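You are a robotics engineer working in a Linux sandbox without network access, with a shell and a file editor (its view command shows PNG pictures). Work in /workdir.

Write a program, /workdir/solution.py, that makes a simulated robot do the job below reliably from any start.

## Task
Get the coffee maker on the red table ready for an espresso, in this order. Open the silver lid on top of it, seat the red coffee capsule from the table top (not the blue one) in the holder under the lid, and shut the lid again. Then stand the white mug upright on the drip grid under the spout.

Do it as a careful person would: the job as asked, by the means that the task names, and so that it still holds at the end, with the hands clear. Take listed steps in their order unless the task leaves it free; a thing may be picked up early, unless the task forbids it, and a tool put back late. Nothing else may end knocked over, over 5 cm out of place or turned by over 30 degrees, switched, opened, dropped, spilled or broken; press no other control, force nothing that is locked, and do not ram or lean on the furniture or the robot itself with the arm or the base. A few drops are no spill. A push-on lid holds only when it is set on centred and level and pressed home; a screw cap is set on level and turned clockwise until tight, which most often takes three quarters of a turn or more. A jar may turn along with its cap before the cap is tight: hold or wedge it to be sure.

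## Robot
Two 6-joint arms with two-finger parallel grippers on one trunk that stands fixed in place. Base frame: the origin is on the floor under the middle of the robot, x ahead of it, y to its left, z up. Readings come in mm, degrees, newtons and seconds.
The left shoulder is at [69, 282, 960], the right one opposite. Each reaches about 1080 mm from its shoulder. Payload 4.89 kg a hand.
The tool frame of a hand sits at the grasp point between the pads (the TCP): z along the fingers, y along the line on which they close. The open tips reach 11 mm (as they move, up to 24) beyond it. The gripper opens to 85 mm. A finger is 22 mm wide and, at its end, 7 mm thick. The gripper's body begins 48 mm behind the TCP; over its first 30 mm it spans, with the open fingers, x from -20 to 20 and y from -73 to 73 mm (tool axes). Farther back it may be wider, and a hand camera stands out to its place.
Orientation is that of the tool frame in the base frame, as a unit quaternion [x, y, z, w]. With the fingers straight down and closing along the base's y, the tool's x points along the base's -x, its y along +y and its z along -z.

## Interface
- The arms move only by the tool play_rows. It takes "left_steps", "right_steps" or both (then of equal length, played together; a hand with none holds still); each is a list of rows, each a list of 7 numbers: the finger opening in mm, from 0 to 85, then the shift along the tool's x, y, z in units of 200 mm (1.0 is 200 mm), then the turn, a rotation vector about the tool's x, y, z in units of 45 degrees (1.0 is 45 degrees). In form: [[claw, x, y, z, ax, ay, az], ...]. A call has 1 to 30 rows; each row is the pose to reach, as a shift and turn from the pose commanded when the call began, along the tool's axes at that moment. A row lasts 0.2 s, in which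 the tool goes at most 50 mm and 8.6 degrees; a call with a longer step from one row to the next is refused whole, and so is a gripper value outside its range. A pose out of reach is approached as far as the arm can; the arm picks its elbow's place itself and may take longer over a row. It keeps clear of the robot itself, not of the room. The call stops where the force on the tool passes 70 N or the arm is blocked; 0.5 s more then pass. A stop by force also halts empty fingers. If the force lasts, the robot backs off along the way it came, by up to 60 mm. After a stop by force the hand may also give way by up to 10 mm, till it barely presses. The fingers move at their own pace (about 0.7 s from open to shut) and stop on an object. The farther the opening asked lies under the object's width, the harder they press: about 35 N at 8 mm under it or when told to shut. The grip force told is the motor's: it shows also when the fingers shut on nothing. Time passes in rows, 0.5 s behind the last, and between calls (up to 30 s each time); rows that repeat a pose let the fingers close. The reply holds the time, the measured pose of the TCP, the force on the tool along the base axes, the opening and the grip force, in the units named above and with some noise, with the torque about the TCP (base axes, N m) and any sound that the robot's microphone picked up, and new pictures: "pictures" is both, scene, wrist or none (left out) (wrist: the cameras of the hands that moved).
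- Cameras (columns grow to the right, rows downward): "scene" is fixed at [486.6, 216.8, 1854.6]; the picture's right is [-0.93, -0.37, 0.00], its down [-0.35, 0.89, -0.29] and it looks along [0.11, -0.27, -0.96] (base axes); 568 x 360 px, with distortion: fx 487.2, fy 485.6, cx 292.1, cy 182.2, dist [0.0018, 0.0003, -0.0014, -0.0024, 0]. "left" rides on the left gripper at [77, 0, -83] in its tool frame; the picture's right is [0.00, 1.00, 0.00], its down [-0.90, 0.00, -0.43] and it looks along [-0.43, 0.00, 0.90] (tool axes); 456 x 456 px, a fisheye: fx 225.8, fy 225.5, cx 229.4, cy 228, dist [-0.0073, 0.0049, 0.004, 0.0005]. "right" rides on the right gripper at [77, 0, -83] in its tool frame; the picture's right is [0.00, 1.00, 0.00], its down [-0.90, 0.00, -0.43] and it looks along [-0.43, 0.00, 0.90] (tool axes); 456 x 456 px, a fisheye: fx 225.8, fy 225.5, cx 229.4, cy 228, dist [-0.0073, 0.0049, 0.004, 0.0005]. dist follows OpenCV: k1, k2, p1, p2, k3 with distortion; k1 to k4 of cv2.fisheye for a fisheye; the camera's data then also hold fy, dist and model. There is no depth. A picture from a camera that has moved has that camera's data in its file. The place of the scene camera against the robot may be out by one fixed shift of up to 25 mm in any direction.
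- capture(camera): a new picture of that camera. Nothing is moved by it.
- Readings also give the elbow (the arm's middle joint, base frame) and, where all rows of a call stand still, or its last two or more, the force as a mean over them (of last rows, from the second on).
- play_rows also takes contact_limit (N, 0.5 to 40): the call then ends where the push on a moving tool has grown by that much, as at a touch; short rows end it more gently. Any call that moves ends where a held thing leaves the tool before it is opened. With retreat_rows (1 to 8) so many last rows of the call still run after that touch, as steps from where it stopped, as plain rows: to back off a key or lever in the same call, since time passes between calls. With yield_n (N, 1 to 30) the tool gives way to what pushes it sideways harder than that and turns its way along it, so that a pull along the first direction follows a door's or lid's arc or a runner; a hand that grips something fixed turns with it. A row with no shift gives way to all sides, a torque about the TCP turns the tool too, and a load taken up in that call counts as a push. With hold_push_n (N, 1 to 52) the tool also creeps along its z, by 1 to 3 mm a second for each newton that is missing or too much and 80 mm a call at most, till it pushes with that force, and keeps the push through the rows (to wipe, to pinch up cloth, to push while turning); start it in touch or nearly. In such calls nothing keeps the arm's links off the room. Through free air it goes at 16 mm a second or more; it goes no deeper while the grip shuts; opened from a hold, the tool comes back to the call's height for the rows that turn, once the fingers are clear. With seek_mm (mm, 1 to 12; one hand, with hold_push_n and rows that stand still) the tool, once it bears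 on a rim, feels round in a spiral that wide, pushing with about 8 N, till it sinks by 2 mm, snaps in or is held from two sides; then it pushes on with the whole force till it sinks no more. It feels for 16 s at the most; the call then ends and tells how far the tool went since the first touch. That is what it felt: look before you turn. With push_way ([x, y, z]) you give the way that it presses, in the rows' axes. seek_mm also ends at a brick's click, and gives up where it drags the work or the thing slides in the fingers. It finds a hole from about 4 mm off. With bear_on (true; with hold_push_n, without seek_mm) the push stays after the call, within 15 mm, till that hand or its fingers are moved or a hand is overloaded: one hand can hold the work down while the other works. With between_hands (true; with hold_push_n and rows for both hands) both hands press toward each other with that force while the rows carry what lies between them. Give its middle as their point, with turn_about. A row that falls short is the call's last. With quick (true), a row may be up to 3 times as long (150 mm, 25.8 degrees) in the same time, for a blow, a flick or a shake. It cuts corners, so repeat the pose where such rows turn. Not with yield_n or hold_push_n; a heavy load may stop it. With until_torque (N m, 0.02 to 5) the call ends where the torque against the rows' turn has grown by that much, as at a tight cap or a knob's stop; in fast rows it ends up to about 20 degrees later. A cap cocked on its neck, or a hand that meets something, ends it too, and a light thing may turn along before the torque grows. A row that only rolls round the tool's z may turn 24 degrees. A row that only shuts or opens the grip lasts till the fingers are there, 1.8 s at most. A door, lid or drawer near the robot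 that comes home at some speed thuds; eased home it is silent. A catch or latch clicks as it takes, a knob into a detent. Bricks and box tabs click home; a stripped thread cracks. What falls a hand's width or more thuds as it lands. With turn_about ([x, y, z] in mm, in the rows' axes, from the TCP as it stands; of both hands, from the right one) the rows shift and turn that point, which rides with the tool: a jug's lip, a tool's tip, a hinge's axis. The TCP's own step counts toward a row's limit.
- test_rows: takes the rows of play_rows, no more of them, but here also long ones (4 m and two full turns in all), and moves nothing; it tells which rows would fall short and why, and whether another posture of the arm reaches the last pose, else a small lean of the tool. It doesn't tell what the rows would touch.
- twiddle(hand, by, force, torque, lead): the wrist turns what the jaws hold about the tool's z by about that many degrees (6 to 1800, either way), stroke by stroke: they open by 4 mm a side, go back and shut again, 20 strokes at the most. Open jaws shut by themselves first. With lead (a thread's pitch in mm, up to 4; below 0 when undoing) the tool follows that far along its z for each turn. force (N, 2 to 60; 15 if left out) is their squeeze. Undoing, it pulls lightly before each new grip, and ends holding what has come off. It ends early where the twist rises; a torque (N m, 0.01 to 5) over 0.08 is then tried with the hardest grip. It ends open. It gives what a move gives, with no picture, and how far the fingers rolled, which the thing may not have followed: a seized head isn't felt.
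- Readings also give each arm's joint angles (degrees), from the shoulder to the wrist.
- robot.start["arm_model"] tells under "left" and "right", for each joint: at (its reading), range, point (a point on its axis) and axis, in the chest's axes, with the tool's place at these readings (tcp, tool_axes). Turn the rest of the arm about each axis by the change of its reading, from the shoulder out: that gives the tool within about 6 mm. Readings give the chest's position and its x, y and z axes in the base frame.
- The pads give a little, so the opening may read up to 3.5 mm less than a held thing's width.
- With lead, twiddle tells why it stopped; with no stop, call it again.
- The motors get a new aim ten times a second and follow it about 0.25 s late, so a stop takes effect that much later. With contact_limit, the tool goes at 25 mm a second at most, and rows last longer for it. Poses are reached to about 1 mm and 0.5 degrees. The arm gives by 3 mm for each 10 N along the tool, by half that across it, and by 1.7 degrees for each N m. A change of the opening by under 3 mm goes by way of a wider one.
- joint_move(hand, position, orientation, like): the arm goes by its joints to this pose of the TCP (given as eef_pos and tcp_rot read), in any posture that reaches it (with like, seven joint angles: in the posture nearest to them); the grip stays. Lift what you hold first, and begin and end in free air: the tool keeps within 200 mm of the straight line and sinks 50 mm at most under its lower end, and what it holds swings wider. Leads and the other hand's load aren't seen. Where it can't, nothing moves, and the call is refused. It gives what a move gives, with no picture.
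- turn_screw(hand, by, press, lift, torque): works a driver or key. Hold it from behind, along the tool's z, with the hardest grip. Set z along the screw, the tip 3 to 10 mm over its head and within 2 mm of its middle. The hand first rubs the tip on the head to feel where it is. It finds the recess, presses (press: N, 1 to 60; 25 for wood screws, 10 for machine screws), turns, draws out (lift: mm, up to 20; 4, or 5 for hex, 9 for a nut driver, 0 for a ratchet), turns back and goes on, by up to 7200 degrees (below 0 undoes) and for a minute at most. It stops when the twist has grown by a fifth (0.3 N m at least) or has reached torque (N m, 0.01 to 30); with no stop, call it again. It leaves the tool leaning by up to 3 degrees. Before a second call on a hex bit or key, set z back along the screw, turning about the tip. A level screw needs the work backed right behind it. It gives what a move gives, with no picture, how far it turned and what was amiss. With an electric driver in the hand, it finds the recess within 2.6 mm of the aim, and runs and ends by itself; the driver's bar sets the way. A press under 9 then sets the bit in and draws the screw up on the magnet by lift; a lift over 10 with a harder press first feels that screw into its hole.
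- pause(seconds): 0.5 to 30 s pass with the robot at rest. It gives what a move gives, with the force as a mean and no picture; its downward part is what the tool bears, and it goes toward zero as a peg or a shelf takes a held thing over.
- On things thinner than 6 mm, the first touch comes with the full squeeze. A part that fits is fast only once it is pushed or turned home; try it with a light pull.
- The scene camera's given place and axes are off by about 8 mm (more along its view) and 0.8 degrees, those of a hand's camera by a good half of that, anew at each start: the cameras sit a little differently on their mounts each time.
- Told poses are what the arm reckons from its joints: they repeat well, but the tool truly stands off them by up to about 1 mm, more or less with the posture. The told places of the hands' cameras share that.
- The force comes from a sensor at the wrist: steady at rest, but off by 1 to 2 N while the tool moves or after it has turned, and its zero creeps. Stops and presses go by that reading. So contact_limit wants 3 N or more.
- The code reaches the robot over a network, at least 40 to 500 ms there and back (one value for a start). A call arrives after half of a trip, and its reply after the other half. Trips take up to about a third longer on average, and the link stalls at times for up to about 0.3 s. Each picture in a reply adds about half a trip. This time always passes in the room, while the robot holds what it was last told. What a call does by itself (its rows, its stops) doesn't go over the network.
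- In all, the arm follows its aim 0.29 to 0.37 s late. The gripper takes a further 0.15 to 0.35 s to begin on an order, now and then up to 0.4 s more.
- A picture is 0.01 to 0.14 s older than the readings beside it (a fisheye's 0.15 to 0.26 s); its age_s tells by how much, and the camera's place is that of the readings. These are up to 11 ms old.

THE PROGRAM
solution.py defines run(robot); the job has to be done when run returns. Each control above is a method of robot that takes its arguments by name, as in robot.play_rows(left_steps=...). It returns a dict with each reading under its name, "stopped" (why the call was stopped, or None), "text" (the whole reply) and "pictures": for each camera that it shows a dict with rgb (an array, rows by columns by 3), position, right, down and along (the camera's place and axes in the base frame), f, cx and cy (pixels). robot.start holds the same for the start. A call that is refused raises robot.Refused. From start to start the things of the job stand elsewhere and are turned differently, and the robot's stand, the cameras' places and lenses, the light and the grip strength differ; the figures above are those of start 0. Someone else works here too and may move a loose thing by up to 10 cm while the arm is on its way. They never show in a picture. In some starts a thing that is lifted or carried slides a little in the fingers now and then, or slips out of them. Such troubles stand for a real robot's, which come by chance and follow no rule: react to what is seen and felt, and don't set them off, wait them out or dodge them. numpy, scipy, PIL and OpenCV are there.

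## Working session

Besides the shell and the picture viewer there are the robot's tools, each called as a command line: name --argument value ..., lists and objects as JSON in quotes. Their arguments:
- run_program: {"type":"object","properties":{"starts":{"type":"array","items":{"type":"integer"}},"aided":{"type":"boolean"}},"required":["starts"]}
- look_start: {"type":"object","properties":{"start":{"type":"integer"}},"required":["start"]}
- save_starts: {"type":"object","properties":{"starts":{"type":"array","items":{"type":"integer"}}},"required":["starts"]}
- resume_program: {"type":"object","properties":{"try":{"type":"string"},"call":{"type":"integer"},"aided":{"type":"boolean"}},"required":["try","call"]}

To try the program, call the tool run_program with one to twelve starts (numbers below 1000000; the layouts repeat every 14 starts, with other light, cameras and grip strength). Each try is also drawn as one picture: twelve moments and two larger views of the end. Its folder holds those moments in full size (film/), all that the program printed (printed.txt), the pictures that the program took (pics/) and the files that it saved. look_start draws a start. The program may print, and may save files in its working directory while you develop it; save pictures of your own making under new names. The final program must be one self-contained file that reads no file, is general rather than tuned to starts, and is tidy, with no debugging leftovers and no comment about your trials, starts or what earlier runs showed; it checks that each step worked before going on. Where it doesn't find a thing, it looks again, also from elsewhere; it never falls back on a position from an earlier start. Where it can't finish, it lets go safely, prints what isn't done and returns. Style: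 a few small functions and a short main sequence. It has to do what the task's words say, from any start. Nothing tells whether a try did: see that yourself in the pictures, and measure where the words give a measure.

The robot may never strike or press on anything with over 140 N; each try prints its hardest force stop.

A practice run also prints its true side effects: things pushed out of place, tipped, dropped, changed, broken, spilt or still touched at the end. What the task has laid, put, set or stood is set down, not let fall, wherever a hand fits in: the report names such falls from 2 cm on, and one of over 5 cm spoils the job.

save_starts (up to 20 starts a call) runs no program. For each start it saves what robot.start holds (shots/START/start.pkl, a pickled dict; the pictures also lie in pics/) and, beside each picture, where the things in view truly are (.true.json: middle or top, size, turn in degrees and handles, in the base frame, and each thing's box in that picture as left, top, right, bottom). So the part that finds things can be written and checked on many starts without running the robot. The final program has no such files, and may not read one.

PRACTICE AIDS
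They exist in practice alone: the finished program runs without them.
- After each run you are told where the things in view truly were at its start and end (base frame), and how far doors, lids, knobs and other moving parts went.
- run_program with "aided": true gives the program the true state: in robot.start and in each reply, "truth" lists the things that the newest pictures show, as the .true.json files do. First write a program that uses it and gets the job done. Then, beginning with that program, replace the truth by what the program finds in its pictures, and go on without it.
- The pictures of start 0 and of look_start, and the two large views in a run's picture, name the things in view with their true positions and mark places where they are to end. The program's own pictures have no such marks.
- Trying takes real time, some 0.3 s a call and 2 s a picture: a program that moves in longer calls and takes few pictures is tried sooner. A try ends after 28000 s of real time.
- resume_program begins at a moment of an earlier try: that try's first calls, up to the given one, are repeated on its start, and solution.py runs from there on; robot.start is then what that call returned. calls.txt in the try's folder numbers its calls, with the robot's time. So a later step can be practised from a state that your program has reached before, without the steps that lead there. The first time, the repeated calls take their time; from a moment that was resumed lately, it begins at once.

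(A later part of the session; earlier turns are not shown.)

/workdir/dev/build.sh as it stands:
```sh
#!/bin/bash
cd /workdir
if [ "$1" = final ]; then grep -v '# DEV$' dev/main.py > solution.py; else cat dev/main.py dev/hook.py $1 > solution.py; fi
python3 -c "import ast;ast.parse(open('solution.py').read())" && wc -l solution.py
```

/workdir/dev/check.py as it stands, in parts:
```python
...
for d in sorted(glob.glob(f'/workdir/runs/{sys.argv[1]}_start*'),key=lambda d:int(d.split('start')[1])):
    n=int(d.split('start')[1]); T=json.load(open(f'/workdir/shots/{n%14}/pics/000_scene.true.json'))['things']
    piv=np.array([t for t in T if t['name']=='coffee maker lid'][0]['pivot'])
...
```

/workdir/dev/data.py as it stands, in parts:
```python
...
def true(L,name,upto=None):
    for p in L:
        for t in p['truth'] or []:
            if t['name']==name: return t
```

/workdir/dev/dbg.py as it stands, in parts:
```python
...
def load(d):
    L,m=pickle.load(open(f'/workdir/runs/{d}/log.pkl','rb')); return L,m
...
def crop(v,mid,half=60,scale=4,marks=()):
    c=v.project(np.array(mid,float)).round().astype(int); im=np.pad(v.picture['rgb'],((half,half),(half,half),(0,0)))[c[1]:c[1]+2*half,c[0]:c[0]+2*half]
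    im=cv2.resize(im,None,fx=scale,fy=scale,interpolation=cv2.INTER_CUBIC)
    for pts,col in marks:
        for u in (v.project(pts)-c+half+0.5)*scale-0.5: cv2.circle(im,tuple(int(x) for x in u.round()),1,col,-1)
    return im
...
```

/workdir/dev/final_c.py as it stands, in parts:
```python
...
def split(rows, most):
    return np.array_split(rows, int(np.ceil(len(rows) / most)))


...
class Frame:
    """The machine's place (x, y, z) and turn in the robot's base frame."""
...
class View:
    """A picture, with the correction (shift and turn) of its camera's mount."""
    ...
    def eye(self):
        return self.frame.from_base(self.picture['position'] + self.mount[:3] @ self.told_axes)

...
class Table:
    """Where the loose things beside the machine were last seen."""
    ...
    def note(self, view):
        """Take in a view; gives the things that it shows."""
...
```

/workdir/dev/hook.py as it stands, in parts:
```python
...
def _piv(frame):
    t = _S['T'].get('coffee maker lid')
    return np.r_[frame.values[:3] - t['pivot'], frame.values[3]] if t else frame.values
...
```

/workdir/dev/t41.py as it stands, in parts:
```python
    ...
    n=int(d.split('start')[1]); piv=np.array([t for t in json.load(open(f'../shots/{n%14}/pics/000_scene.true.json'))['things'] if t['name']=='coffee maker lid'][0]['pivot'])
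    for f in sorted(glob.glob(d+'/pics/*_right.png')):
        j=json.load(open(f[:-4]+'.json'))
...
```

View /workdir/v/check.png

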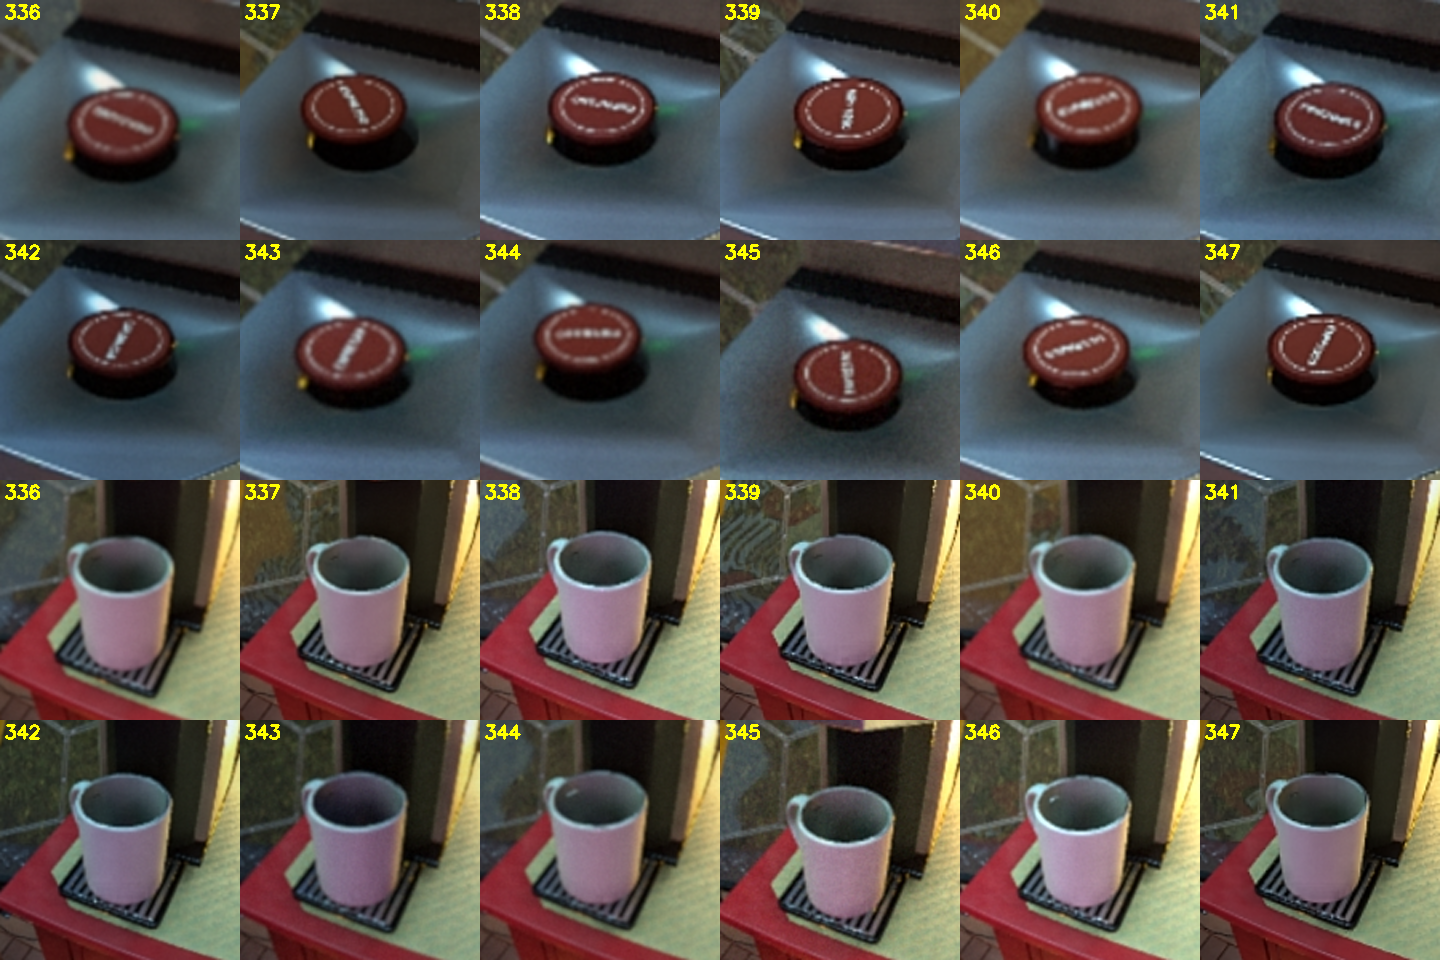

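```bash
cd /workdir && cat > dev/moved.py <<'EOF'
import sys,glob,json,numpy as np,importlib.util
from PIL import Image
spec=importlib.util.spec_from_file_location('s','/workdir/dev/final_c.py'); S=importlib.util.module_from_spec(spec); spec.loader.exec_module(S)
np.set_printoptions(precision=0,suppress=True)
for n in map(int,sys.argv[1:]):
    d=sorted(glob.glob(f'/workdir/runs/0[23]*_start{n}'))[0]
    T=json.load(open(f'/workdir/shots/{n%14}/pics/000_scene.true.json'))['things']
    fr=S.Frame(); fr.values[:3]=[t for t in T if t['name']=='coffee maker lid'][0]['pivot']
    print('start',n)
    for f in sorted(glob.glob(d+'/pics/*_right.png'),key=lambda f:int(f.split('/')[-1].split('_')[0]))[4:]:
        j=json.load(open(f[:-4]+'.json')); j['rgb']=np.array(Image.open(f).convert('RGB')); j['position']=np.array(j['position']); j.setdefault('f',j.get('fx'))
        v=S.View(j,fr); seen=S.Table({}).note(v)
        print('  ',f.split('/')[-1],'eye',v.eye,{('red' if k is S.RED else 'blue' if k is S.BLUE else 'mug'):t[:2] for k,t in seen.items()}.__repr__().replace('array',''))
EOF
python3 dev/moved.py 329 335 336 337 346 | grep -v "{}" | grep "start\|red"; python3 dev/moved.py 325 345 | grep -v "red"; sed -n 85,135p runs/029_start325/calls.txt | tr '\n' ';'; echo; sed -n 105,150p runs/030_start345/calls.txt | tr '\n' ';'
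```

```text
start 329
   060_right.png eye [-262. -289.  112.] {'red': ([ -93., -196.]), 'blue': ([  33., -188.]), 'mug': ([ -38., -375.])}
   065_right.png eye [-185. -176.  -93.] {'red': ([ -93., -195.]), 'mug': ([ -38., -374.])}
   069_right.png eye [-152. -263.  -94.] {'red': ([ -91., -194.])}
   080_right.png eye [-264. -290.  112.] {'red': ([ -60., -105.]), 'blue': ([  34., -188.]), 'mug': ([ -38., -375.])}
   085_right.png eye [ -76. -201. -112.] {'red': ([ -56., -101.]), 'blue': ([  37., -183.])}
   089_right.png eye [ -77. -201. -111.] {'red': ([ -56., -101.]), 'blue': ([  37., -183.])}
start 335
   060_right.png eye [-264. -289.  111.] {'red': ([-105., -131.]), 'blue': ([  25., -191.]), 'mug': ([ -36., -313.])}
   065_right.png eye [-164. -204. -112.] {'red': ([-102., -134.])}
   069_right.png eye [-165. -204. -112.] {'red': ([-102., -134.])}
   075_right.png eye [-199. -182. -213.] {'red': ([ -98., -203.])}
   080_right.png eye [-262. -289.  113.] {'red': ([ -95., -204.]), 'blue': ([  25., -191.]), 'mug': ([ -36., -313.])}
   084_right.png eye [-174. -229.  -95.] {'red': ([ -94., -204.]), 'mug': ([ -35., -313.])}
   095_right.png eye [-201. -218. -212.] {'red': ([ -99., -203.])}
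start 336
   060_right.png eye [-258. -292.  110.] {'red': ([ -85., -146.]), 'blue': ([  28., -185.]), 'mug': ([  18., -276.])}
   065_right.png eye [-175. -183. -114.] {'red': ([ -83., -150.]), 'mug': ([  22., -283.])}
   069_right.png eye [-137. -219.  -98.] {'red': ([ -81., -152.])}
   080_right.png eye [-258. -292.  110.] {'red': ([  -6., -125.]), 'blue': ([  28., -185.]), 'mug': ([  18., -276.])}
   084_right.png eye [ -67. -206. -114.] {'red': ([  -2., -132.]), 'blue': ([  33., -192.])}
   089_right.png eye [ -15. -228. -114.] {'red': ([   1., -133.]), 'blue': ([  36., -192.])}
start 337
   060_right.png eye [-259. -288.  108.] {'red': ([ -41., -174.]), 'blue': ([  33., -190.]), 'mug': ([ -30., -407.])}
   064_right.png eye [-131. -153.  -97.] {'red': ([ -41., -170.]), 'blue': ([  32., -187.]), 'mug': ([ -31., -403.])}
   069_right.png eye [ -98. -240.  -98.] {'red': ([ -40., -171.]), 'blue': ([  34., -187.])}
   080_right.png eye [-260. -290.  109.] {'red': ([  -3., -125.]), 'blue': ([  32., -191.]), 'mug': ([ -30., -407.])}
   084_right.png eye [ -45. -213. -115.] {'red': ([  -1., -122.]), 'blue': ([  35., -186.])}
   088_right.png eye [ -20. -219. -114.] {'red': ([  -1., -121.]), 'blue': ([  35., -185.])}
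start 346
   060_right.png eye [-262. -288.  110.] {'red': ([ -94., -132.]), 'blue': ([  33., -189.]), 'mug': ([   2., -419.])}
   065_right.png eye [-157. -207. -113.] {'red': ([ -92., -130.])}
   069_right.png eye [-159. -206. -113.] {'red': ([ -93., -130.])}
   075_right.png eye [-192. -185. -214.] {'red': ([ -75., -223.])}
   079_right.png eye [-261. -288.  110.] {'red': ([ -76., -226.]), 'blue': ([  32., -189.]), 'mug': ([   2., -419.])}
   084_right.png eye [-160. -253.  -96.] {'red': ([ -75., -225.])}
start 325
   092_right.png eye [-228.  -64.  100.] {'blue': ([  35., -190.]), 'mug': ([  21., -341.])}
   109_right.png eye [-264. -289.  114.] {'blue': ([  39., -182.]), 'mug': ([  27., -332.])}
   113_right.png eye [ -67. -362.  -24.] {'blue': ([  36., -177.]), 'mug': ([  22., -329.])}
   117_right.png eye [   4. -420.  -24.] {'blue': ([  37., -177.]), 'mug': ([  20., -328.])}
   123_right.png eye [   6. -405. -104.] {'blue': ([  38., -168.])}
   134_right.png eye [-264. -287.  114.] {'blue': ([  39., -182.]), 'mug': ([  28., -329.])}
   138_right.png eye [ -49. -268.  -24.] {'blue': ([  35., -178.]), 'mug': ([  22., -327.])}
   143_right.png eye [ -70. -308.  -24.] {'blue': ([  36., -178.]), 'mug': ([  23., -327.])}
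   148_right.png eye [   7. -401. -104.] {'blue': ([  38., -168.])}
   167_right.png eye [-263. -288.  115.] {'blue': ([  39., -183.]), 'mug': ([ -90., -322.])}
   172_right.png eye [-153. -390.  -24.] {'blue': ([  42., -177.]), 'mug': ([ -91., -318.])}
   176_right.png eye [-178. -350.  -24.] {'blue': ([  41., -178.]), 'mug': ([ -90., -320.])}
   180_right.png eye [-199. -359. -225.] {}
   204_right.png eye [-307. -101.  -16.] {}
start 345
   091_right.png eye [-225.  -65.   96.] {'blue': ([  23., -191.]), 'mug': ([-101., -294.])}
   107_right.png eye [-261. -289.  110.] {'blue': ([  15., -190.]), 'mug': ([-106., -293.])}
   112_right.png eye [-181. -321.  -27.] {'blue': ([  22., -194.]), 'mug': ([-102., -296.])}
   116_right.png eye [-110. -379.  -27.] {'blue': ([  35., -197.]), 'mug': ([ -91., -299.])}
   122_right.png eye [-161. -249. -108.] {'mug': ([-103., -288.])}
   135_right.png eye [-262. -290.  111.] {'blue': ([  15., -190.]), 'mug': ([-101., -293.])}
   140_right.png eye [-159. -230.  -28.] {'blue': ([  20., -182.]), 'mug': ([ -99., -286.])}
   144_right.png eye [-179. -272.  -26.] {'blue': ([  19., -188.]), 'mug': ([ -99., -292.])}
   148_right.png eye [-189. -341. -227.] {}
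   160_right.png eye [-261. -289.  111.] {'blue': ([  16., -190.]), 'mug': ([-107., -296.])}
   164_right.png eye [-153. -363.  -28.] {'blue': ([  28., -197.]), 'mug': ([ -97., -303.])}
   168_right.png eye [-180. -324.  -27.] {'blue': ([  22., -193.]), 'mug': ([-101., -300.])}
   172_right.png eye [-188. -354. -227.] {}
   197_right.png eye [-306. -101.  -20.] {}
85 234.2 s test_rows;86 234.6 s test_rows;87 237.7 s play_rows;88 238.1 s capture;89 238.7 s test_rows;90 239.1 s test_rows;91 242.8 s play_rows;92 243.2 s capture;93 243.9 s test_rows;94 244.3 s test_rows;95 246.6 s play_rows;96 248.9 s play_rows;97 249.3 s capture;98 252.7 s play_rows;99 254.4 s play_rows;100 256.6 s play_rows;101 258.1 s play_rows;102 259.5 s play_rows;103 261.2 s play_rows;104 263.4 s play_rows;105 263.8 s test_rows;106 268.3 s play_rows;107 268.7 s capture;108 269.3 s test_rows;109 269.7 s test_rows;110 273.0 s play_rows;111 273.4 s capture;112 274.0 s test_rows;113 274.4 s test_rows;114 277.2 s play_rows;115 277.6 s capture;116 278.3 s test_rows;117 278.7 s test_rows;118 283.6 s play_rows;119 285.9 s play_rows;120 286.3 s capture;121 289.7 s play_rows;122 291.4 s play_rows;123 293.5 s play_rows;124 297.3 s play_rows;125 300.9 s play_rows;126 303.4 s play_rows;127 305.9 s play_rows;128 308.3 s play_rows;129 310.8 s play_rows;130 313.3 s play_rows;131 314.9 s play_rows;132 317.4 s play_rows;133 319.0 s play_rows;134 321.3 s play_rows;135 321.7 s test_rows;
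105 237.8 s play_rows;106 239.8 s play_rows;107 239.9 s test_rows;108 243.0 s play_rows;109 243.1 s capture;110 243.4 s test_rows;111 243.6 s test_rows;112 246.3 s play_rows;113 246.4 s capture;114 246.7 s test_rows;115 246.9 s test_rows;116 249.4 s play_rows;117 249.5 s capture;118 249.8 s test_rows;119 253.9 s play_rows;120 256.2 s play_rows;121 256.4 s capture;122 259.3 s play_rows;123 260.8 s play_rows;124 262.8 s play_rows;125 264.0 s play_rows;126 265.1 s play_rows;127 266.4 s play_rows;128 269.3 s play_rows;129 269.5 s test_rows;130 273.4 s play_rows;131 273.5 s capture;132 273.8 s test_rows;133 273.9 s test_rows;134 277.1 s play_rows;135 277.2 s capture;136 277.4 s test_rows;137 277.6 s test_rows;138 280.1 s play_rows;139 280.2 s capture;140 280.5 s test_rows;141 283.9 s play_rows;142 286.2 s play_rows;143 286.3 s capture;144 289.3 s play_rows;145 290.8 s play_rows;146 292.8 s play_rows;147 295.8 s play_rows;148 298.1 s play_rows;149 301.1 s play_rows;150 304.1 s play_rows;
```

```bash
cd /workdir && dev/build.sh
```

```text
887 solution.py
```

run_program --starts '[325,345]' --aided true

```text
start 325: the program ran to its end; ended at 367 s after 152 calls; force stops 0; side effects: none; picture: runs/031_start325/film.png
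truly, at the start (base frame, mm): coffee maker lid middle [728.0, 135.0, 1003.0], turned to -0.0 degrees (shut 0.0, open 100.0); coffee capsule middle [750.0, -3.0, 734.0], turned -158.0 degrees; mug middle [807.0, -211.0, 769.0], turned -119.0 degrees; coffee maker cup stand top [708.0, 134.0, 732.0], turned -90.0 degrees
truly, at the end (base frame, mm): coffee maker lid middle [727.0, 135.0, 1004.0], turned to 0.9 degrees (shut 0.0, open 100.0); mug middle [713.0, 150.0, 780.0], turned 67.0 degrees; coffee maker cup stand top [708.0, 134.0, 732.0], turned -90.0 degrees
truly, parts that move: coffee maker lid turns from 0 (shut) to 100 (open) degrees: -0 at the start, -0 to 96.8 on the way, 0.9 at the end; lungo button slides from 0 (shut) to 2 (open) mm: -0 at the start, -0 to -0 on the way, -0 at the end; espresso button slides from 0 (shut) to 2 (open) mm: -0 at the start, -0 to -0 on the way, -0 at the end; yellow bottle lamp button slides from 0 (shut) to 2 (open) mm: -0 at the start, -0 to -0 on the way, -0 at the end; upper red drawer slides from 0 (shut) to 240 (open) mm: 0 at the start, 0 to 0 on the way, 0 at the end; lower red drawer slides from 0 (shut) to 240 (open) mm: 0 at the start, 0 to 0 on the way, 0 at the end
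tray [0. 0.] | cal [-2. -0.7 2.4 -0.4] | red [ -42. -137.] [-0.4 0.9] | lid 0.5 True [-2.1 -1.4 2.4 -0.4] 0.9 | mug [ 24. -328.] [-0.5 0.8] h -120 -119.0 | mug [ -88. -328.] [-1.1 0.9] h 75 72.0

start 345: the program ran to its end; ended at 303 s after 144 calls; force stops 0; side effects: none; picture: runs/031_start345/film.png
truly, at the start (base frame, mm): coffee maker lid middle [778.0, 185.0, 1003.0], turned to -0.0 degrees (shut 0.0, open 100.0); coffee capsule middle [735.0, 45.0, 734.0], turned 34.0 degrees; mug middle [770.0, -104.0, 769.0], turned 3.0 degrees; coffee maker cup stand top [758.0, 184.0, 732.0], turned -90.0 degrees
truly, at the end (base frame, mm): coffee maker lid middle [777.0, 185.0, 1004.0], turned to 0.9 degrees (shut 0.0, open 100.0); mug middle [764.0, 200.0, 780.0], turned 67.0 degrees; coffee maker cup stand top [758.0, 184.0, 732.0], turned -90.0 degrees
truly, parts that move: coffee maker lid turns from 0 (shut) to 100 (open) degrees: -0 at the start, -0 to 96.8 on the way, 0.9 at the end; espresso button slides from 0 (shut) to 2 (open) mm: -0 at the start, -0 to -0 on the way, -0 at the end; lungo button slides from 0 (shut) to 2 (open) mm: -0 at the start, -0 to -0 on the way, -0 at the end; yellow bottle lamp button slides from 0 (shut) to 2 (open) mm: -0 at the start, -0 to -0 on the way, -0 at the end; upper red drawer slides from 0 (shut) to 240 (open) mm: 0 at the start, 0 to 0 on the way, 0 at the end; lower red drawer slides from 0 (shut) to 240 (open) mm: 0 at the start, 0 to 0 on the way, 0 at the end
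tray [0. 0.] | cal [-1. 0.1 -0. -0.1] | red [-109. -140.] [-0.2 0.5] | lid 1.3 True [-1.9 -0.1 0. -0.1] 0.9 | mug [ -92. -289.] [-1. 1.] h 3 3.0 | mug [ -88. -290.] [-0.8 0.9] h 72 70.0
```

```bash
cd /workdir && cat > solution.py <<'EOF'
def run(robot):
    s = robot.start
    print(s.get('stopped'), s['right_eef_pos'], s['right_force'], s['right_finger_gap'])
    r = robot.capture(camera='scene')
    print([(t['centre'], t['tilt']) for t in r.get('truth') or [] if t['name'] == 'mug'])
    r = robot.capture(camera='right')
    print([(t['centre'], t['tilt']) for t in r.get('truth') or [] if t['name'] == 'mug'])
EOF
```

```text
(no output)
```

resume_program --try "runs/030_start345" --call 124 --aided true

```text
start 345: the program ran to its end; ended at 263 s after 2 calls; force stops 0; side effects: mug is still touched; picture: runs/032_start345/film.png
truly, at the start (base frame, mm): coffee maker lid middle [778.0, 185.0, 1003.0], turned to -0.0 degrees (shut 0.0, open 100.0); coffee capsule middle [735.0, 45.0, 734.0], turned 34.0 degrees; mug middle [770.0, -104.0, 769.0], turned 3.0 degrees; coffee maker cup stand top [758.0, 184.0, 732.0], turned -90.0 degrees
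truly, at the end (base frame, mm): coffee maker lid middle [777.0, 185.0, 1004.0], turned to 0.9 degrees (shut 0.0, open 100.0); coffee capsule middle [768.0, 184.0, 971.0], turned 25.0 degrees; mug middle [756.0, -91.0, 769.0], turned 77.0 degrees; coffee maker cup stand top [758.0, 184.0, 732.0], turned -90.0 degrees; coffee capsule middle [880.0, 0.0, 735.0], turned -90.0 degrees; woven table mat middle [904.0, -25.0, 698.0], turned -90.0 degrees; upper red drawer middle [844.0, 0.0, 599.0], slid to 0.0 (shut 0.0, open 240.0); coffee cup middle [1021.0, -166.0, 762.0], turned -68.0 degrees; saucer middle [1015.0, -150.0, 731.0], turned -90.0 degrees; drip grid middle [759.0, 184.0, 729.0], turned -90.0 degrees; drip pan middle [759.0, 184.0, 727.0], turned -90.0 degrees; yellow bottle lamp middle [1034.0, 21.0, 878.0], turned -70.0 degrees; capsule coffee maker middle [886.0, 185.0, 873.0], turned -90.0 degrees; lower red drawer middle [844.0, 0.0, 474.0], slid to 0.0 (shut 0.0, open 240.0); yellow bottle lamp button middle [1034.0, 21.0, 1035.0], slid to -0.0 (shut 0.0, open 2.0); lungo button middle [944.0, 155.0, 1028.0], slid to -0.0 (shut 0.0, open 2.0)
truly, parts that move: coffee maker lid turns from 0 (shut) to 100 (open) degrees: -0 at the start, -0 to 97.2 on the way, 0.9 at the end; espresso button slides from 0 (shut) to 2 (open) mm: -0 at the start, -0 to -0 on the way, -0 at the end; lungo button slides from 0 (shut) to 2 (open) mm: -0 at the start, -0 to -0 on the way, -0 at the end; yellow bottle lamp button slides from 0 (shut) to 2 (open) mm: -0 at the start, -0 to -0 on the way, -0 at the end; upper red drawer slides from 0 (shut) to 240 (open) mm: 0 at the start, 0 to 0 on the way, 0 at the end; lower red drawer slides from 0 (shut) to 240 (open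) mm: 0 at the start, 0 to 0 on the way, 0 at the end
None [753.2, -106.8, 813.6] [-0.2, 0.4, 0.7] 78.1
[([756.0, -91.0, 769.0], 0)]
[([756.0, -91.0, 769.0], 0)]
```

resume_program --try "runs/029_start325" --call 100 --aided true

```text
start 325: the program ran to its end; ended at 258 s after 2 calls; force stops 0; side effects: mug is still touched; picture: runs/033_start325/film.png
truly, at the start (base frame, mm): coffee maker lid middle [728.0, 135.0, 1003.0], turned to -0.0 degrees (shut 0.0, open 100.0); coffee capsule middle [750.0, -3.0, 734.0], turned -158.0 degrees; mug middle [807.0, -211.0, 769.0], turned -119.0 degrees; coffee maker cup stand top [708.0, 134.0, 732.0], turned -90.0 degrees
truly, at the end (base frame, mm): coffee maker lid middle [727.0, 135.0, 1004.0], turned to 0.9 degrees (shut 0.0, open 100.0); coffee capsule middle [718.0, 134.0, 971.0], turned -163.0 degrees; mug middle [807.0, -208.0, 769.0], turned -120.0 degrees; coffee maker cup stand top [708.0, 135.0, 732.0], turned -90.0 degrees; coffee cup middle [970.0, -215.0, 762.0], turned -68.0 degrees; woven table mat middle [854.0, -75.0, 698.0], turned -90.0 degrees; coffee capsule middle [829.0, -50.0, 735.0], turned -90.0 degrees; saucer middle [965.0, -200.0, 731.0], turned -90.0 degrees; yellow bottle lamp middle [984.0, -29.0, 878.0], turned -70.0 degrees; upper red drawer middle [794.0, -50.0, 599.0], slid to 0.0 (shut 0.0, open 240.0); yellow bottle lamp button middle [983.0, -29.0, 1035.0], slid to -0.0 (shut 0.0, open 2.0); capsule coffee maker middle [836.0, 135.0, 873.0], turned -90.0 degrees; drip grid middle [709.0, 135.0, 729.0], turned -90.0 degrees; drip pan middle [709.0, 135.0, 727.0], turned -90.0 degrees; water tank middle [974.0, 135.0, 852.0], turned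 -90.0 degrees; lungo button middle [893.0, 105.0, 1027.0], slid to -0.0 (shut 0.0, open 2.0)
truly, parts that move: coffee maker lid turns from 0 (shut) to 100 (open) degrees: -0 at the start, -0 to 97.7 on the way, 0.9 at the end; lungo button slides from 0 (shut) to 2 (open) mm: -0 at the start, -0 to -0 on the way, -0 at the end; espresso button slides from 0 (shut) to 2 (open) mm: -0 at the start, -0 to -0 on the way, -0 at the end; yellow bottle lamp button slides from 0 (shut) to 2 (open) mm: -0 at the start, -0 to -0 on the way, -0 at the end; upper red drawer slides from 0 (shut) to 240 (open) mm: 0 at the start, 0 to 0 on the way, 0 at the end; lower red drawer slides from 0 (shut) to 240 (open) mm: 0 at the start, 0 to 0 on the way, 0 at the end
None [815.3, -194.3, 820.1] [0.1, 0.1, 1.8] 79.2
[([807.0, -208.0, 769.0], 0)]
[([807.0, -208.0, 769.0], 0)]
```

```bash
cd /workdir && cp dev/final_c.py solution.py && cmp solution.py runs/030_start347/solution.py && echo restored
```

```text
restored
```

run_program --starts '[348,349,350,351]'

```text
start 348: the program ran to its end; ended at 357 s after 150 calls; force stops 0; side effects: none; picture: runs/034_start348/film.png
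truly, at the start (base frame, mm): coffee maker lid middle [778.0, 135.0, 1003.0], turned to -0.0 degrees (shut 0.0, open 100.0); coffee capsule middle [792.0, -63.0, 734.0], turned -3.0 degrees; mug middle [846.0, -248.0, 770.0], turned -49.0 degrees; coffee maker cup stand top [758.0, 134.0, 732.0], turned -90.0 degrees
truly, at the end (base frame, mm): coffee maker lid middle [777.0, 135.0, 1004.0], turned to 0.9 degrees (shut 0.0, open 100.0); mug middle [765.0, 151.0, 780.0], turned 70.0 degrees; coffee maker cup stand top [758.0, 134.0, 732.0], turned -90.0 degrees
truly, parts that move: coffee maker lid turns from 0 (shut) to 100 (open) degrees: -0 at the start, -0 to 97.9 on the way, 0.9 at the end; espresso button slides from 0 (shut) to 2 (open) mm: -0 at the start, -0 to -0 on the way, -0 at the end; lungo button slides from 0 (shut) to 2 (open) mm: -0 at the start, -0 to -0 on the way, -0 at the end; yellow bottle lamp button slides from 0 (shut) to 2 (open) mm: -0 at the start, -0 to -0 on the way, -0 at the end; upper red drawer slides from 0 (shut) to 240 (open) mm: 0 at the start, 0 to 0 on the way, 0 at the end; lower red drawer slides from 0 (shut) to 240 (open) mm: 0 at the start, 0 to 0 on the way, 0 at the end

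start 349: the program ran to its end; ended at 307 s after 147 calls; force stops 0; side effects: none; picture: runs/034_start349/film.png
truly, at the start (base frame, mm): coffee maker lid middle [728.0, 135.0, 1003.0], turned to -0.0 degrees (shut 0.0, open 100.0); coffee capsule middle [697.0, 9.0, 734.0], turned 41.0 degrees; mug middle [783.0, -163.0, 769.0], turned 39.0 degrees; coffee maker cup stand top [708.0, 134.0, 732.0], turned -90.0 degrees
truly, at the end (base frame, mm): coffee maker lid middle [728.0, 135.0, 1004.0], turned to 0.9 degrees (shut 0.0, open 100.0); mug middle [716.0, 151.0, 780.0], turned 68.0 degrees; coffee maker cup stand top [708.0, 134.0, 732.0], turned -90.0 degrees
truly, parts that move: coffee maker lid turns from 0 (shut) to 100 (open) degrees: -0 at the start, -0 to 98.1 on the way, 0.9 at the end; espresso button slides from 0 (shut) to 2 (open) mm: -0 at the start, -0 to -0 on the way, -0 at the end; lungo button slides from 0 (shut) to 2 (open) mm: -0 at the start, -0 to -0 on the way, -0 at the end; yellow bottle lamp button slides from 0 (shut) to 2 (open) mm: -0 at the start, -0 to -0 on the way, -0 at the end; upper red drawer slides from 0 (shut) to 240 (open) mm: 0 at the start, 0 to 0 on the way, 0 at the end; lower red drawer slides from 0 (shut) to 240 (open) mm: 0 at the start, 0 to 0 on the way, 0 at the end

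start 350: the program ran to its end; ended at 322 s after 148 calls; force stops 0; side effects: none; picture: runs/034_start350/film.png
truly, at the start (base frame, mm): coffee maker lid middle [728.0, 135.0, 1003.0], turned to -0.0 degrees (shut 0.0, open 100.0); coffee capsule middle [717.0, -11.0, 734.0], turned -49.0 degrees; mug middle [803.0, -152.0, 769.0], turned -140.0 degrees; coffee maker cup stand top [708.0, 134.0, 732.0], turned -90.0 degrees
truly, at the end (base frame, mm): coffee maker lid middle [728.0, 135.0, 1004.0], turned to 0.9 degrees (shut 0.0, open 100.0); mug middle [715.0, 150.0, 780.0], turned 69.0 degrees; coffee maker cup stand top [708.0, 134.0, 732.0], turned -90.0 degrees
truly, parts that move: coffee maker lid turns from 0 (shut) to 100 (open) degrees: -0 at the start, -0 to 97.6 on the way, 0.9 at the end; espresso button slides from 0 (shut) to 2 (open) mm: -0 at the start, -0 to -0 on the way, -0 at the end; lungo button slides from 0 (shut) to 2 (open) mm: -0 at the start, -0 to -0 on the way, -0 at the end; yellow bottle lamp button slides from 0 (shut) to 2 (open) mm: -0 at the start, -0 to -0 on the way, -0 at the end; upper red drawer slides from 0 (shut) to 240 (open) mm: 0 at the start, 0 to 0 on the way, 0 at the end; lower red drawer slides from 0 (shut) to 240 (open) mm: 0 at the start, 0 to 0 on the way, 0 at the end

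start 351: the program ran to its end; ended at 413 s after 208 calls; force stops 0; side effects: none; picture: runs/034_start351/film.png
truly, at the start (base frame, mm): coffee maker lid middle [828.0, 135.0, 1003.0], turned to -0.0 degrees (shut 0.0, open 100.0); coffee capsule middle [855.0, -34.0, 734.0], turned -95.0 degrees; mug middle [850.0, -275.0, 769.0], turned -164.0 degrees; coffee maker cup stand top [808.0, 134.0, 732.0], turned -90.0 degrees
truly, at the end (base frame, mm): coffee maker lid middle [828.0, 135.0, 1004.0], turned to 0.9 degrees (shut 0.0, open 100.0); mug middle [817.0, 151.0, 780.0], turned 65.0 degrees; coffee maker cup stand top [809.0, 134.0, 732.0], turned -90.0 degrees
truly, parts that move: coffee maker lid turns from 0 (shut) to 100 (open) degrees: -0 at the start, -0 to 97.9 on the way, 0.9 at the end; lungo button slides from 0 (shut) to 2 (open) mm: -0 at the start, -0 to -0 on the way, -0 at the end; espresso button slides from 0 (shut) to 2 (open) mm: -0 at the start, -0 to -0 on the way, -0 at the end; yellow bottle lamp button slides from 0 (shut) to 2 (open) mm: -0 at the start, -0 to -0 on the way, -0 at the end; upper red drawer slides from 0 (shut) to 240 (open) mm: 0 at the start, 0 to 0 on the way, 0 at the end; lower red drawer slides from 0 (shut) to 240 (open) mm: 0 at the start, 0 to 0 on the way, 0 at the end
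```

```bash
cd /workdir && python3 dev/check.py 034; cmp solution.py dev/final_c.py && echo final; grep -c "DEV\|truth\|open(" solution.py; grep -n "open(" solution.py
```

```text
348 capsule approaches 1 holder looks 1 mug top grips 1 side grips 1 left pics 7 
349 capsule approaches 1 holder looks 1 mug top grips 1 side grips 1 left pics 7 
350 capsule approaches 1 holder looks 1 mug top grips 1 side grips 1 left pics 7 
351 capsule approaches 3 holder looks 3 mug top grips 1 side grips 1 left pics 8 
final
2
516:def push_lid_open(arm):
561:        if lift_lid(left) and push_lid_open(left) and see_holder(left):
```

View /workdir/v/check.png

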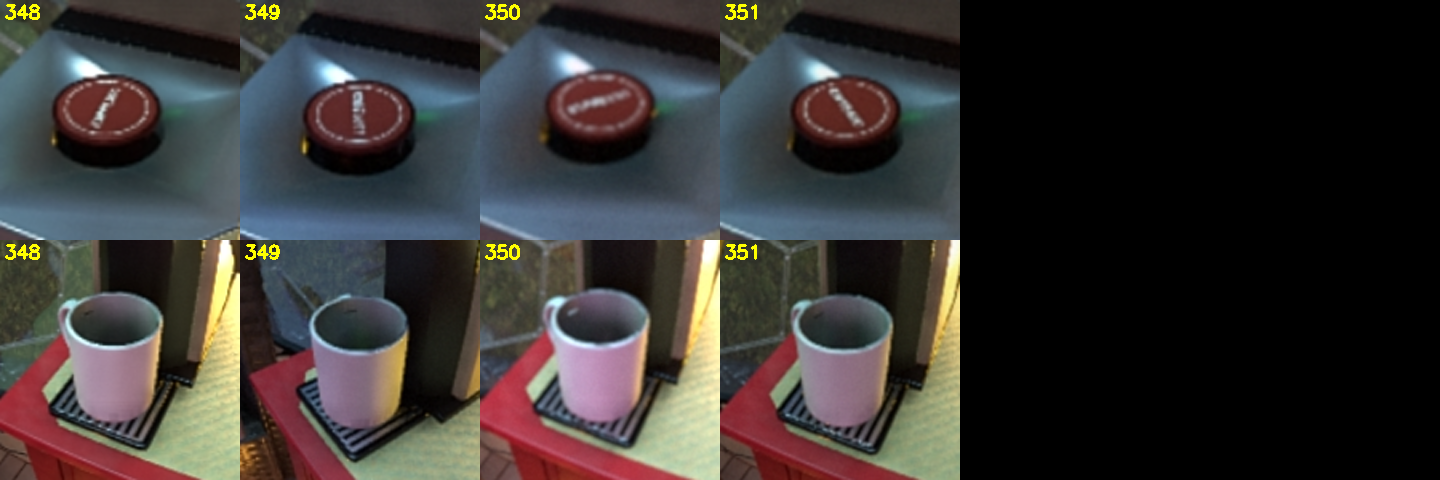

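```bash
cd /workdir && python3 dev/moved.py 351 | head -24; sed -n 48,130p runs/034_start351/calls.txt | tr '\n' ';'; python3 - <<'EOF'
import glob
from PIL import Image, ImageDraw
fs=sorted(glob.glob('/workdir/runs/034_start351/pics/*_right.png'),key=lambda f:int(f.split('/')[-1].split('_')[0]))[4:19]
W=Image.new('RGB',(5*320,3*320))
for i,f in enumerate(fs):
    im=Image.open(f).convert('RGB').rotate(180).crop((68,68,388,388)); ImageDraw.Draw(im).text((4,4),f.split('/')[-1],fill=(255,255,0)); W.paste(im,(i%5*320,i//5*320))
W.save('/workdir/v/s351.png')
EOF
```

```text
start 351
   059_right.png eye [-261. -290.  108.] {'red': ([ -41., -171.]), 'blue': ([  33., -188.]), 'mug': ([ -30., -409.])}
   063_right.png eye [-130. -156.  -98.] {'red': ([ -41., -171.]), 'mug': ([ -29., -413.])}
   068_right.png eye [ -98. -241.  -97.] {'red': ([ -40., -173.]), 'blue': ([  35., -189.])}
   074_right.png eye [-152. -190. -214.] {}
   078_right.png eye [-258. -292.  110.] {'red': ([ -33., -117.]), 'blue': ([  33., -188.]), 'mug': ([ -30., -409.])}
   083_right.png eye [ -74. -211. -115.] {'red': ([ -31., -119.]), 'blue': ([  36., -190.])}
   087_right.png eye [ -49. -216. -114.] {'red': ([ -30., -119.]), 'blue': ([  37., -190.])}
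   093_right.png eye [-105. -203. -215.] {}
   115_right.png eye [-225.  -64.   94.] {'red': ([ -34., -118.]), 'blue': ([  32., -189.])}
   118_right.png eye [-194. -121.   94.] {'red': ([ -33., -119.]), 'blue': ([  33., -190.])}
   128_right.png eye [-259. -290.  109.] {'red': ([ -32., -116.]), 'blue': ([  33., -188.]), 'mug': ([ -30., -409.])}
   133_right.png eye [ -74. -208. -115.] {'red': ([ -30., -118.]), 'blue': ([  36., -190.])}
   137_right.png eye [ -73. -207. -115.] {'red': ([ -30., -118.]), 'blue': ([  36., -190.])}
   142_right.png eye [-104. -202. -214.] {}
   157_right.png eye [-224.  -65.   94.] {'blue': ([  32., -189.])}
   173_right.png eye [-260. -290.  109.] {'blue': ([  33., -188.]), 'mug': ([ -30., -408.])}
   177_right.png eye [ -87. -477.  -28.] {'blue': ([  36., -188.]), 'mug': ([ -28., -408.])}
   182_right.png eye [-114. -436.  -29.] {'blue': ([  35., -186.]), 'mug': ([ -29., -408.])}
   187_right.png eye [ -65. -473. -109.] {'blue': ([  38., -184.]), 'mug': ([ -27., -406.])}
   203_right.png eye [-259. -288.  109.] {'blue': ([  33., -188.]), 'mug': ([ -90., -382.])}
   208_right.png eye [-104. -472.  -29.] {'blue': ([  38., -188.]), 'mug': ([ -87., -381.])}
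   212_right.png eye [-158. -320.  -28.] {'blue': ([  35., -183.]), 'mug': ([ -90., -380.])}
   216_right.png eye [-186. -438. -229.] {}
48 133.6 s capture;49 133.8 s test_rows;50 133.9 s test_rows;51 137.2 s play_rows;52 137.3 s capture;53 137.5 s test_rows;54 137.6 s test_rows;55 141.1 s play_rows;56 144.8 s play_rows;57 144.9 s capture;58 147.0 s play_rows;59 147.1 s test_rows;60 150.0 s play_rows;61 150.1 s capture;62 150.3 s test_rows;63 150.4 s test_rows;64 154.5 s play_rows;65 154.6 s capture;66 154.8 s test_rows;67 154.9 s test_rows;68 157.0 s play_rows;69 157.1 s capture;70 157.3 s test_rows;71 157.4 s test_rows;72 160.3 s play_rows;73 164.0 s play_rows;74 164.1 s capture;75 167.0 s play_rows;76 168.5 s play_rows;77 170.6 s play_rows;78 170.7 s test_rows;79 174.6 s play_rows;80 183.1 s play_rows;81 184.8 s play_rows;82 186.1 s play_rows;83 195.4 s play_rows;84 195.5 s test_rows;85 199.4 s play_rows;86 204.0 s play_rows;87 205.3 s play_rows;88 206.6 s play_rows;89 208.2 s play_rows;90 208.3 s test_rows;91 212.6 s play_rows;92 212.7 s capture;93 212.8 s test_rows;94 215.1 s play_rows;95 215.2 s capture;96 215.4 s test_rows;97 219.3 s play_rows;98 222.0 s play_rows;99 222.0 s capture;100 222.2 s test_rows;101 225.3 s play_rows;102 225.4 s test_rows;103 228.1 s play_rows;104 228.2 s capture;105 228.4 s test_rows;106 228.5 s test_rows;107 232.6 s play_rows;108 232.7 s capture;109 232.9 s test_rows;110 233.0 s test_rows;111 235.5 s play_rows;112 235.6 s capture;113 235.8 s test_rows;114 236.0 s test_rows;115 238.9 s play_rows;116 242.6 s play_rows;117 242.7 s capture;118 245.7 s play_rows;119 246.9 s play_rows;120 249.0 s play_rows;121 249.1 s test_rows;122 253.0 s play_rows;123 261.5 s play_rows;124 263.2 s play_rows;125 265.2 s play_rows;126 266.5 s play_rows;127 268.2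 s play_rows;128 268.3 s test_rows;129 270.6 s play_rows;130 270.7 s capture;
```

View /workdir/v/s351.png

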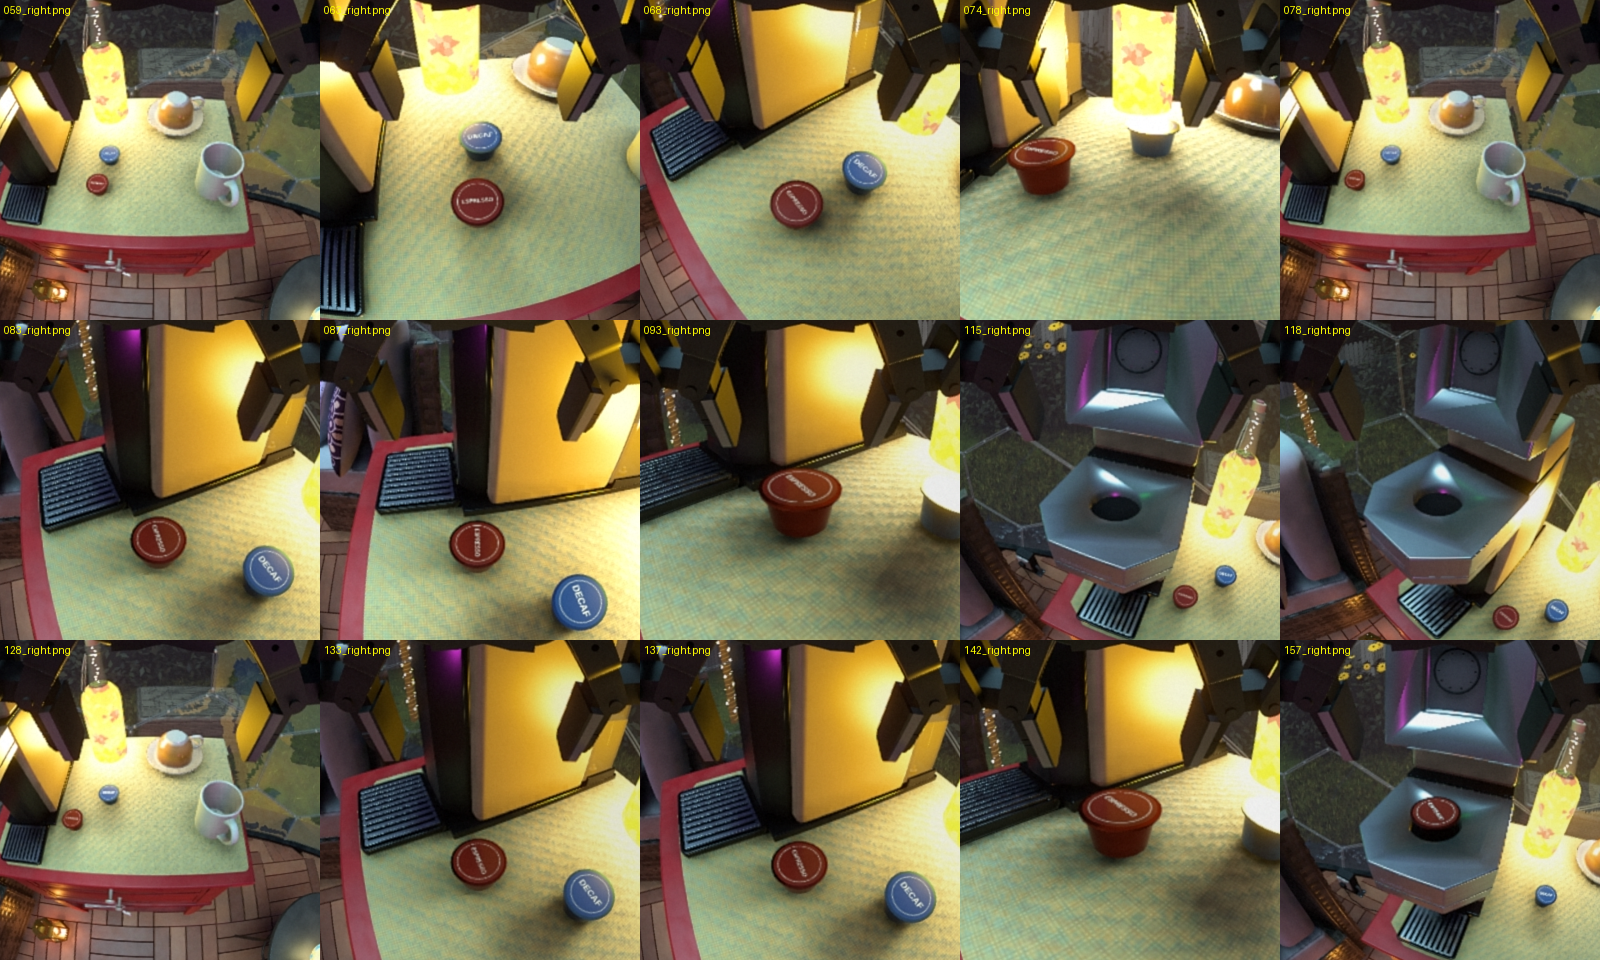

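```bash
cd /workdir && cat > solution.py <<'EOF'
def run(robot):
    s = robot.start
    print(s.get('stopped'), s['right_eef_pos'], s['right_force'], s['right_finger_gap'])
    r = robot.capture(camera='right')
    print([(t['name'], t.get('centre'), t.get('top'), t.get('tilt')) for t in r.get('truth') or [] if 'capsule' in t['name']])
EOF
```

```text
(no output)
```

resume_program --try "runs/034_start351" --call 82 --aided true

```text
start 351: the program ran to its end; ended at 186 s after 1 calls; force stops 0; side effects: capsule espresso is still touched; picture: runs/035_start351/film.png
truly, at the start (base frame, mm): coffee maker lid middle [828.0, 135.0, 1003.0], turned to -0.0 degrees (shut 0.0, open 100.0); coffee capsule middle [855.0, -34.0, 734.0], turned -95.0 degrees; mug middle [850.0, -275.0, 769.0], turned -164.0 degrees; coffee maker cup stand top [808.0, 134.0, 732.0], turned -90.0 degrees
truly, at the end (base frame, mm): coffee maker lid middle [884.0, 135.0, 1093.0], turned to 97.9 degrees (shut 0.0, open 100.0); coffee capsule middle [819.0, 135.0, 973.0], turned -132.0 degrees; capsule holder top [820.0, 135.0, 958.0], turned -90.0 degrees; mug middle [850.0, -275.0, 769.0], turned -164.0 degrees; coffee maker cup stand top [809.0, 134.0, 732.0], turned -90.0 degrees; capsule coffee maker middle [937.0, 134.0, 873.0], turned -90.0 degrees; lungo button middle [995.0, 105.0, 1028.0], slid to -0.0 (shut 0.0, open 2.0); drip grid middle [810.0, 134.0, 729.0], turned -90.0 degrees; drip pan middle [810.0, 134.0, 727.0], turned -90.0 degrees; water tank middle [1075.0, 134.0, 852.0], turned -90.0 degrees; yellow bottle lamp button middle [1084.0, -29.0, 1035.0], slid to -0.0 (shut 0.0, open 2.0); coffee capsule middle [930.0, -50.0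, 735.0], turned -90.0 degrees; yellow bottle lamp middle [1085.0, -30.0, 878.0], turned -70.0 degrees; woven table mat middle [955.0, -76.0, 698.0], turned -90.0 degrees
truly, parts that move: coffee maker lid turns from 0 (shut) to 100 (open) degrees: -0 at the start, -0 to 97.9 on the way, 97.9 at the end; lungo button slides from 0 (shut) to 2 (open) mm: -0 at the start, -0 to -0 on the way, -0 at the end; espresso button slides from 0 (shut) to 2 (open) mm: -0 at the start, -0 to -0 on the way, -0 at the end; yellow bottle lamp button slides from 0 (shut) to 2 (open) mm: -0 at the start, -0 to -0 on the way, -0 at the end; upper red drawer slides from 0 (shut) to 240 (open) mm: 0 at the start, 0 to 0 on the way, 0 at the end; lower red drawer slides from 0 (shut) to 240 (open) mm: 0 at the start, 0 to 0 on the way, 0 at the end
stopped in row 3 (right hand): the force on the tool changed by as much as was asked; the commanded pose now lies on the row's line, as far along as the tool got [816.4, 134.0, 1001.8] [0.8, 0.4, 1.2] 46.0
[('coffee capsule', [819.0, 135.0, 973.0], None, 6), ('capsule holder', None, [820.0, 135.0, 958.0], None), ('capsule coffee maker', [937.0, 134.0, 873.0], None, 0), ('coffee capsule', [930.0, -50.0, 735.0], None, 0)]
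```

resume_program --try "runs/034_start351" --call 125 --aided true

```text
start 351: the program ran to its end; ended at 265 s after 1 calls; force stops 0; side effects: coffee maker is still touched; capsule espresso is still touched; picture: runs/036_start351/film.png
truly, at the start (base frame, mm): coffee maker lid middle [828.0, 135.0, 1003.0], turned to -0.0 degrees (shut 0.0, open 100.0); coffee capsule middle [855.0, -34.0, 734.0], turned -95.0 degrees; mug middle [850.0, -275.0, 769.0], turned -164.0 degrees; coffee maker cup stand top [808.0, 134.0, 732.0], turned -90.0 degrees
truly, at the end (base frame, mm): coffee maker lid middle [884.0, 135.0, 1093.0], turned to 97.8 degrees (shut 0.0, open 100.0); coffee capsule middle [819.0, 134.0, 973.0], turned -132.0 degrees; capsule holder top [820.0, 135.0, 958.0], turned -90.0 degrees; mug middle [850.0, -275.0, 769.0], turned -164.0 degrees; coffee maker cup stand top [809.0, 134.0, 732.0], turned -90.0 degrees; capsule coffee maker middle [937.0, 134.0, 873.0], turned -90.0 degrees; lungo button middle [995.0, 105.0, 1027.0], slid to -0.0 (shut 0.0, open 2.0); drip grid middle [810.0, 134.0, 729.0], turned -90.0 degrees; drip pan middle [810.0, 134.0, 727.0], turned -90.0 degrees; water tank middle [1075.0, 134.0, 852.0], turned -90.0 degrees; yellow bottle lamp button middle [1084.0, -29.0, 1035.0], slid to -0.0 (shut 0.0, open 2.0); coffee capsule middle [930.0, -50.0, 735.0], turned -90.0 degrees; yellow bottle lamp middle [1085.0, -30.0, 878.0], turned -70.0 degrees; woven table mat middle [955.0, -76.0, 698.0], turned -90.0 degrees; upper red drawer middle [894.0, -50.0, 599.0], slid to 0.0 (shut 0.0, open 240.0)
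truly, parts that move: coffee maker lid turns from 0 (shut) to 100 (open) degrees: -0 at the start, -0 to 97.9 on the way, 97.8 at the end; lungo button slides from 0 (shut) to 2 (open) mm: -0 at the start, -0 to -0 on the way, -0 at the end; yellow bottle lamp button slides from 0 (shut) to 2 (open) mm: -0 at the start, -0 to -0 on the way, -0 at the end; upper red drawer slides from 0 (shut) to 240 (open) mm: 0 at the start, 0 to 0 on the way, 0 at the end; lower red drawer slides from 0 (shut) to 240 (open) mm: 0 at the start, 0 to 0 on the way, 0 at the end
stopped in row 6 (right hand): the force on the tool changed by as much as was asked; the commanded pose now lies on the row's line, as far along as the tool got [816.4, 133.4, 995.8] [0.1, 0.2, 0.9] 46.0
[('coffee capsule', [819.0, 134.0, 973.0], None, 1), ('capsule holder', None, [820.0, 135.0, 958.0], None), ('capsule coffee maker', [937.0, 134.0, 873.0], None, 0), ('coffee capsule', [930.0, -50.0, 735.0], None, 0)]
```

```bash
cd /workdir && cp dev/final_c.py solution.py && cmp solution.py runs/034_start351/solution.py && echo restored
```

```text
restored
```

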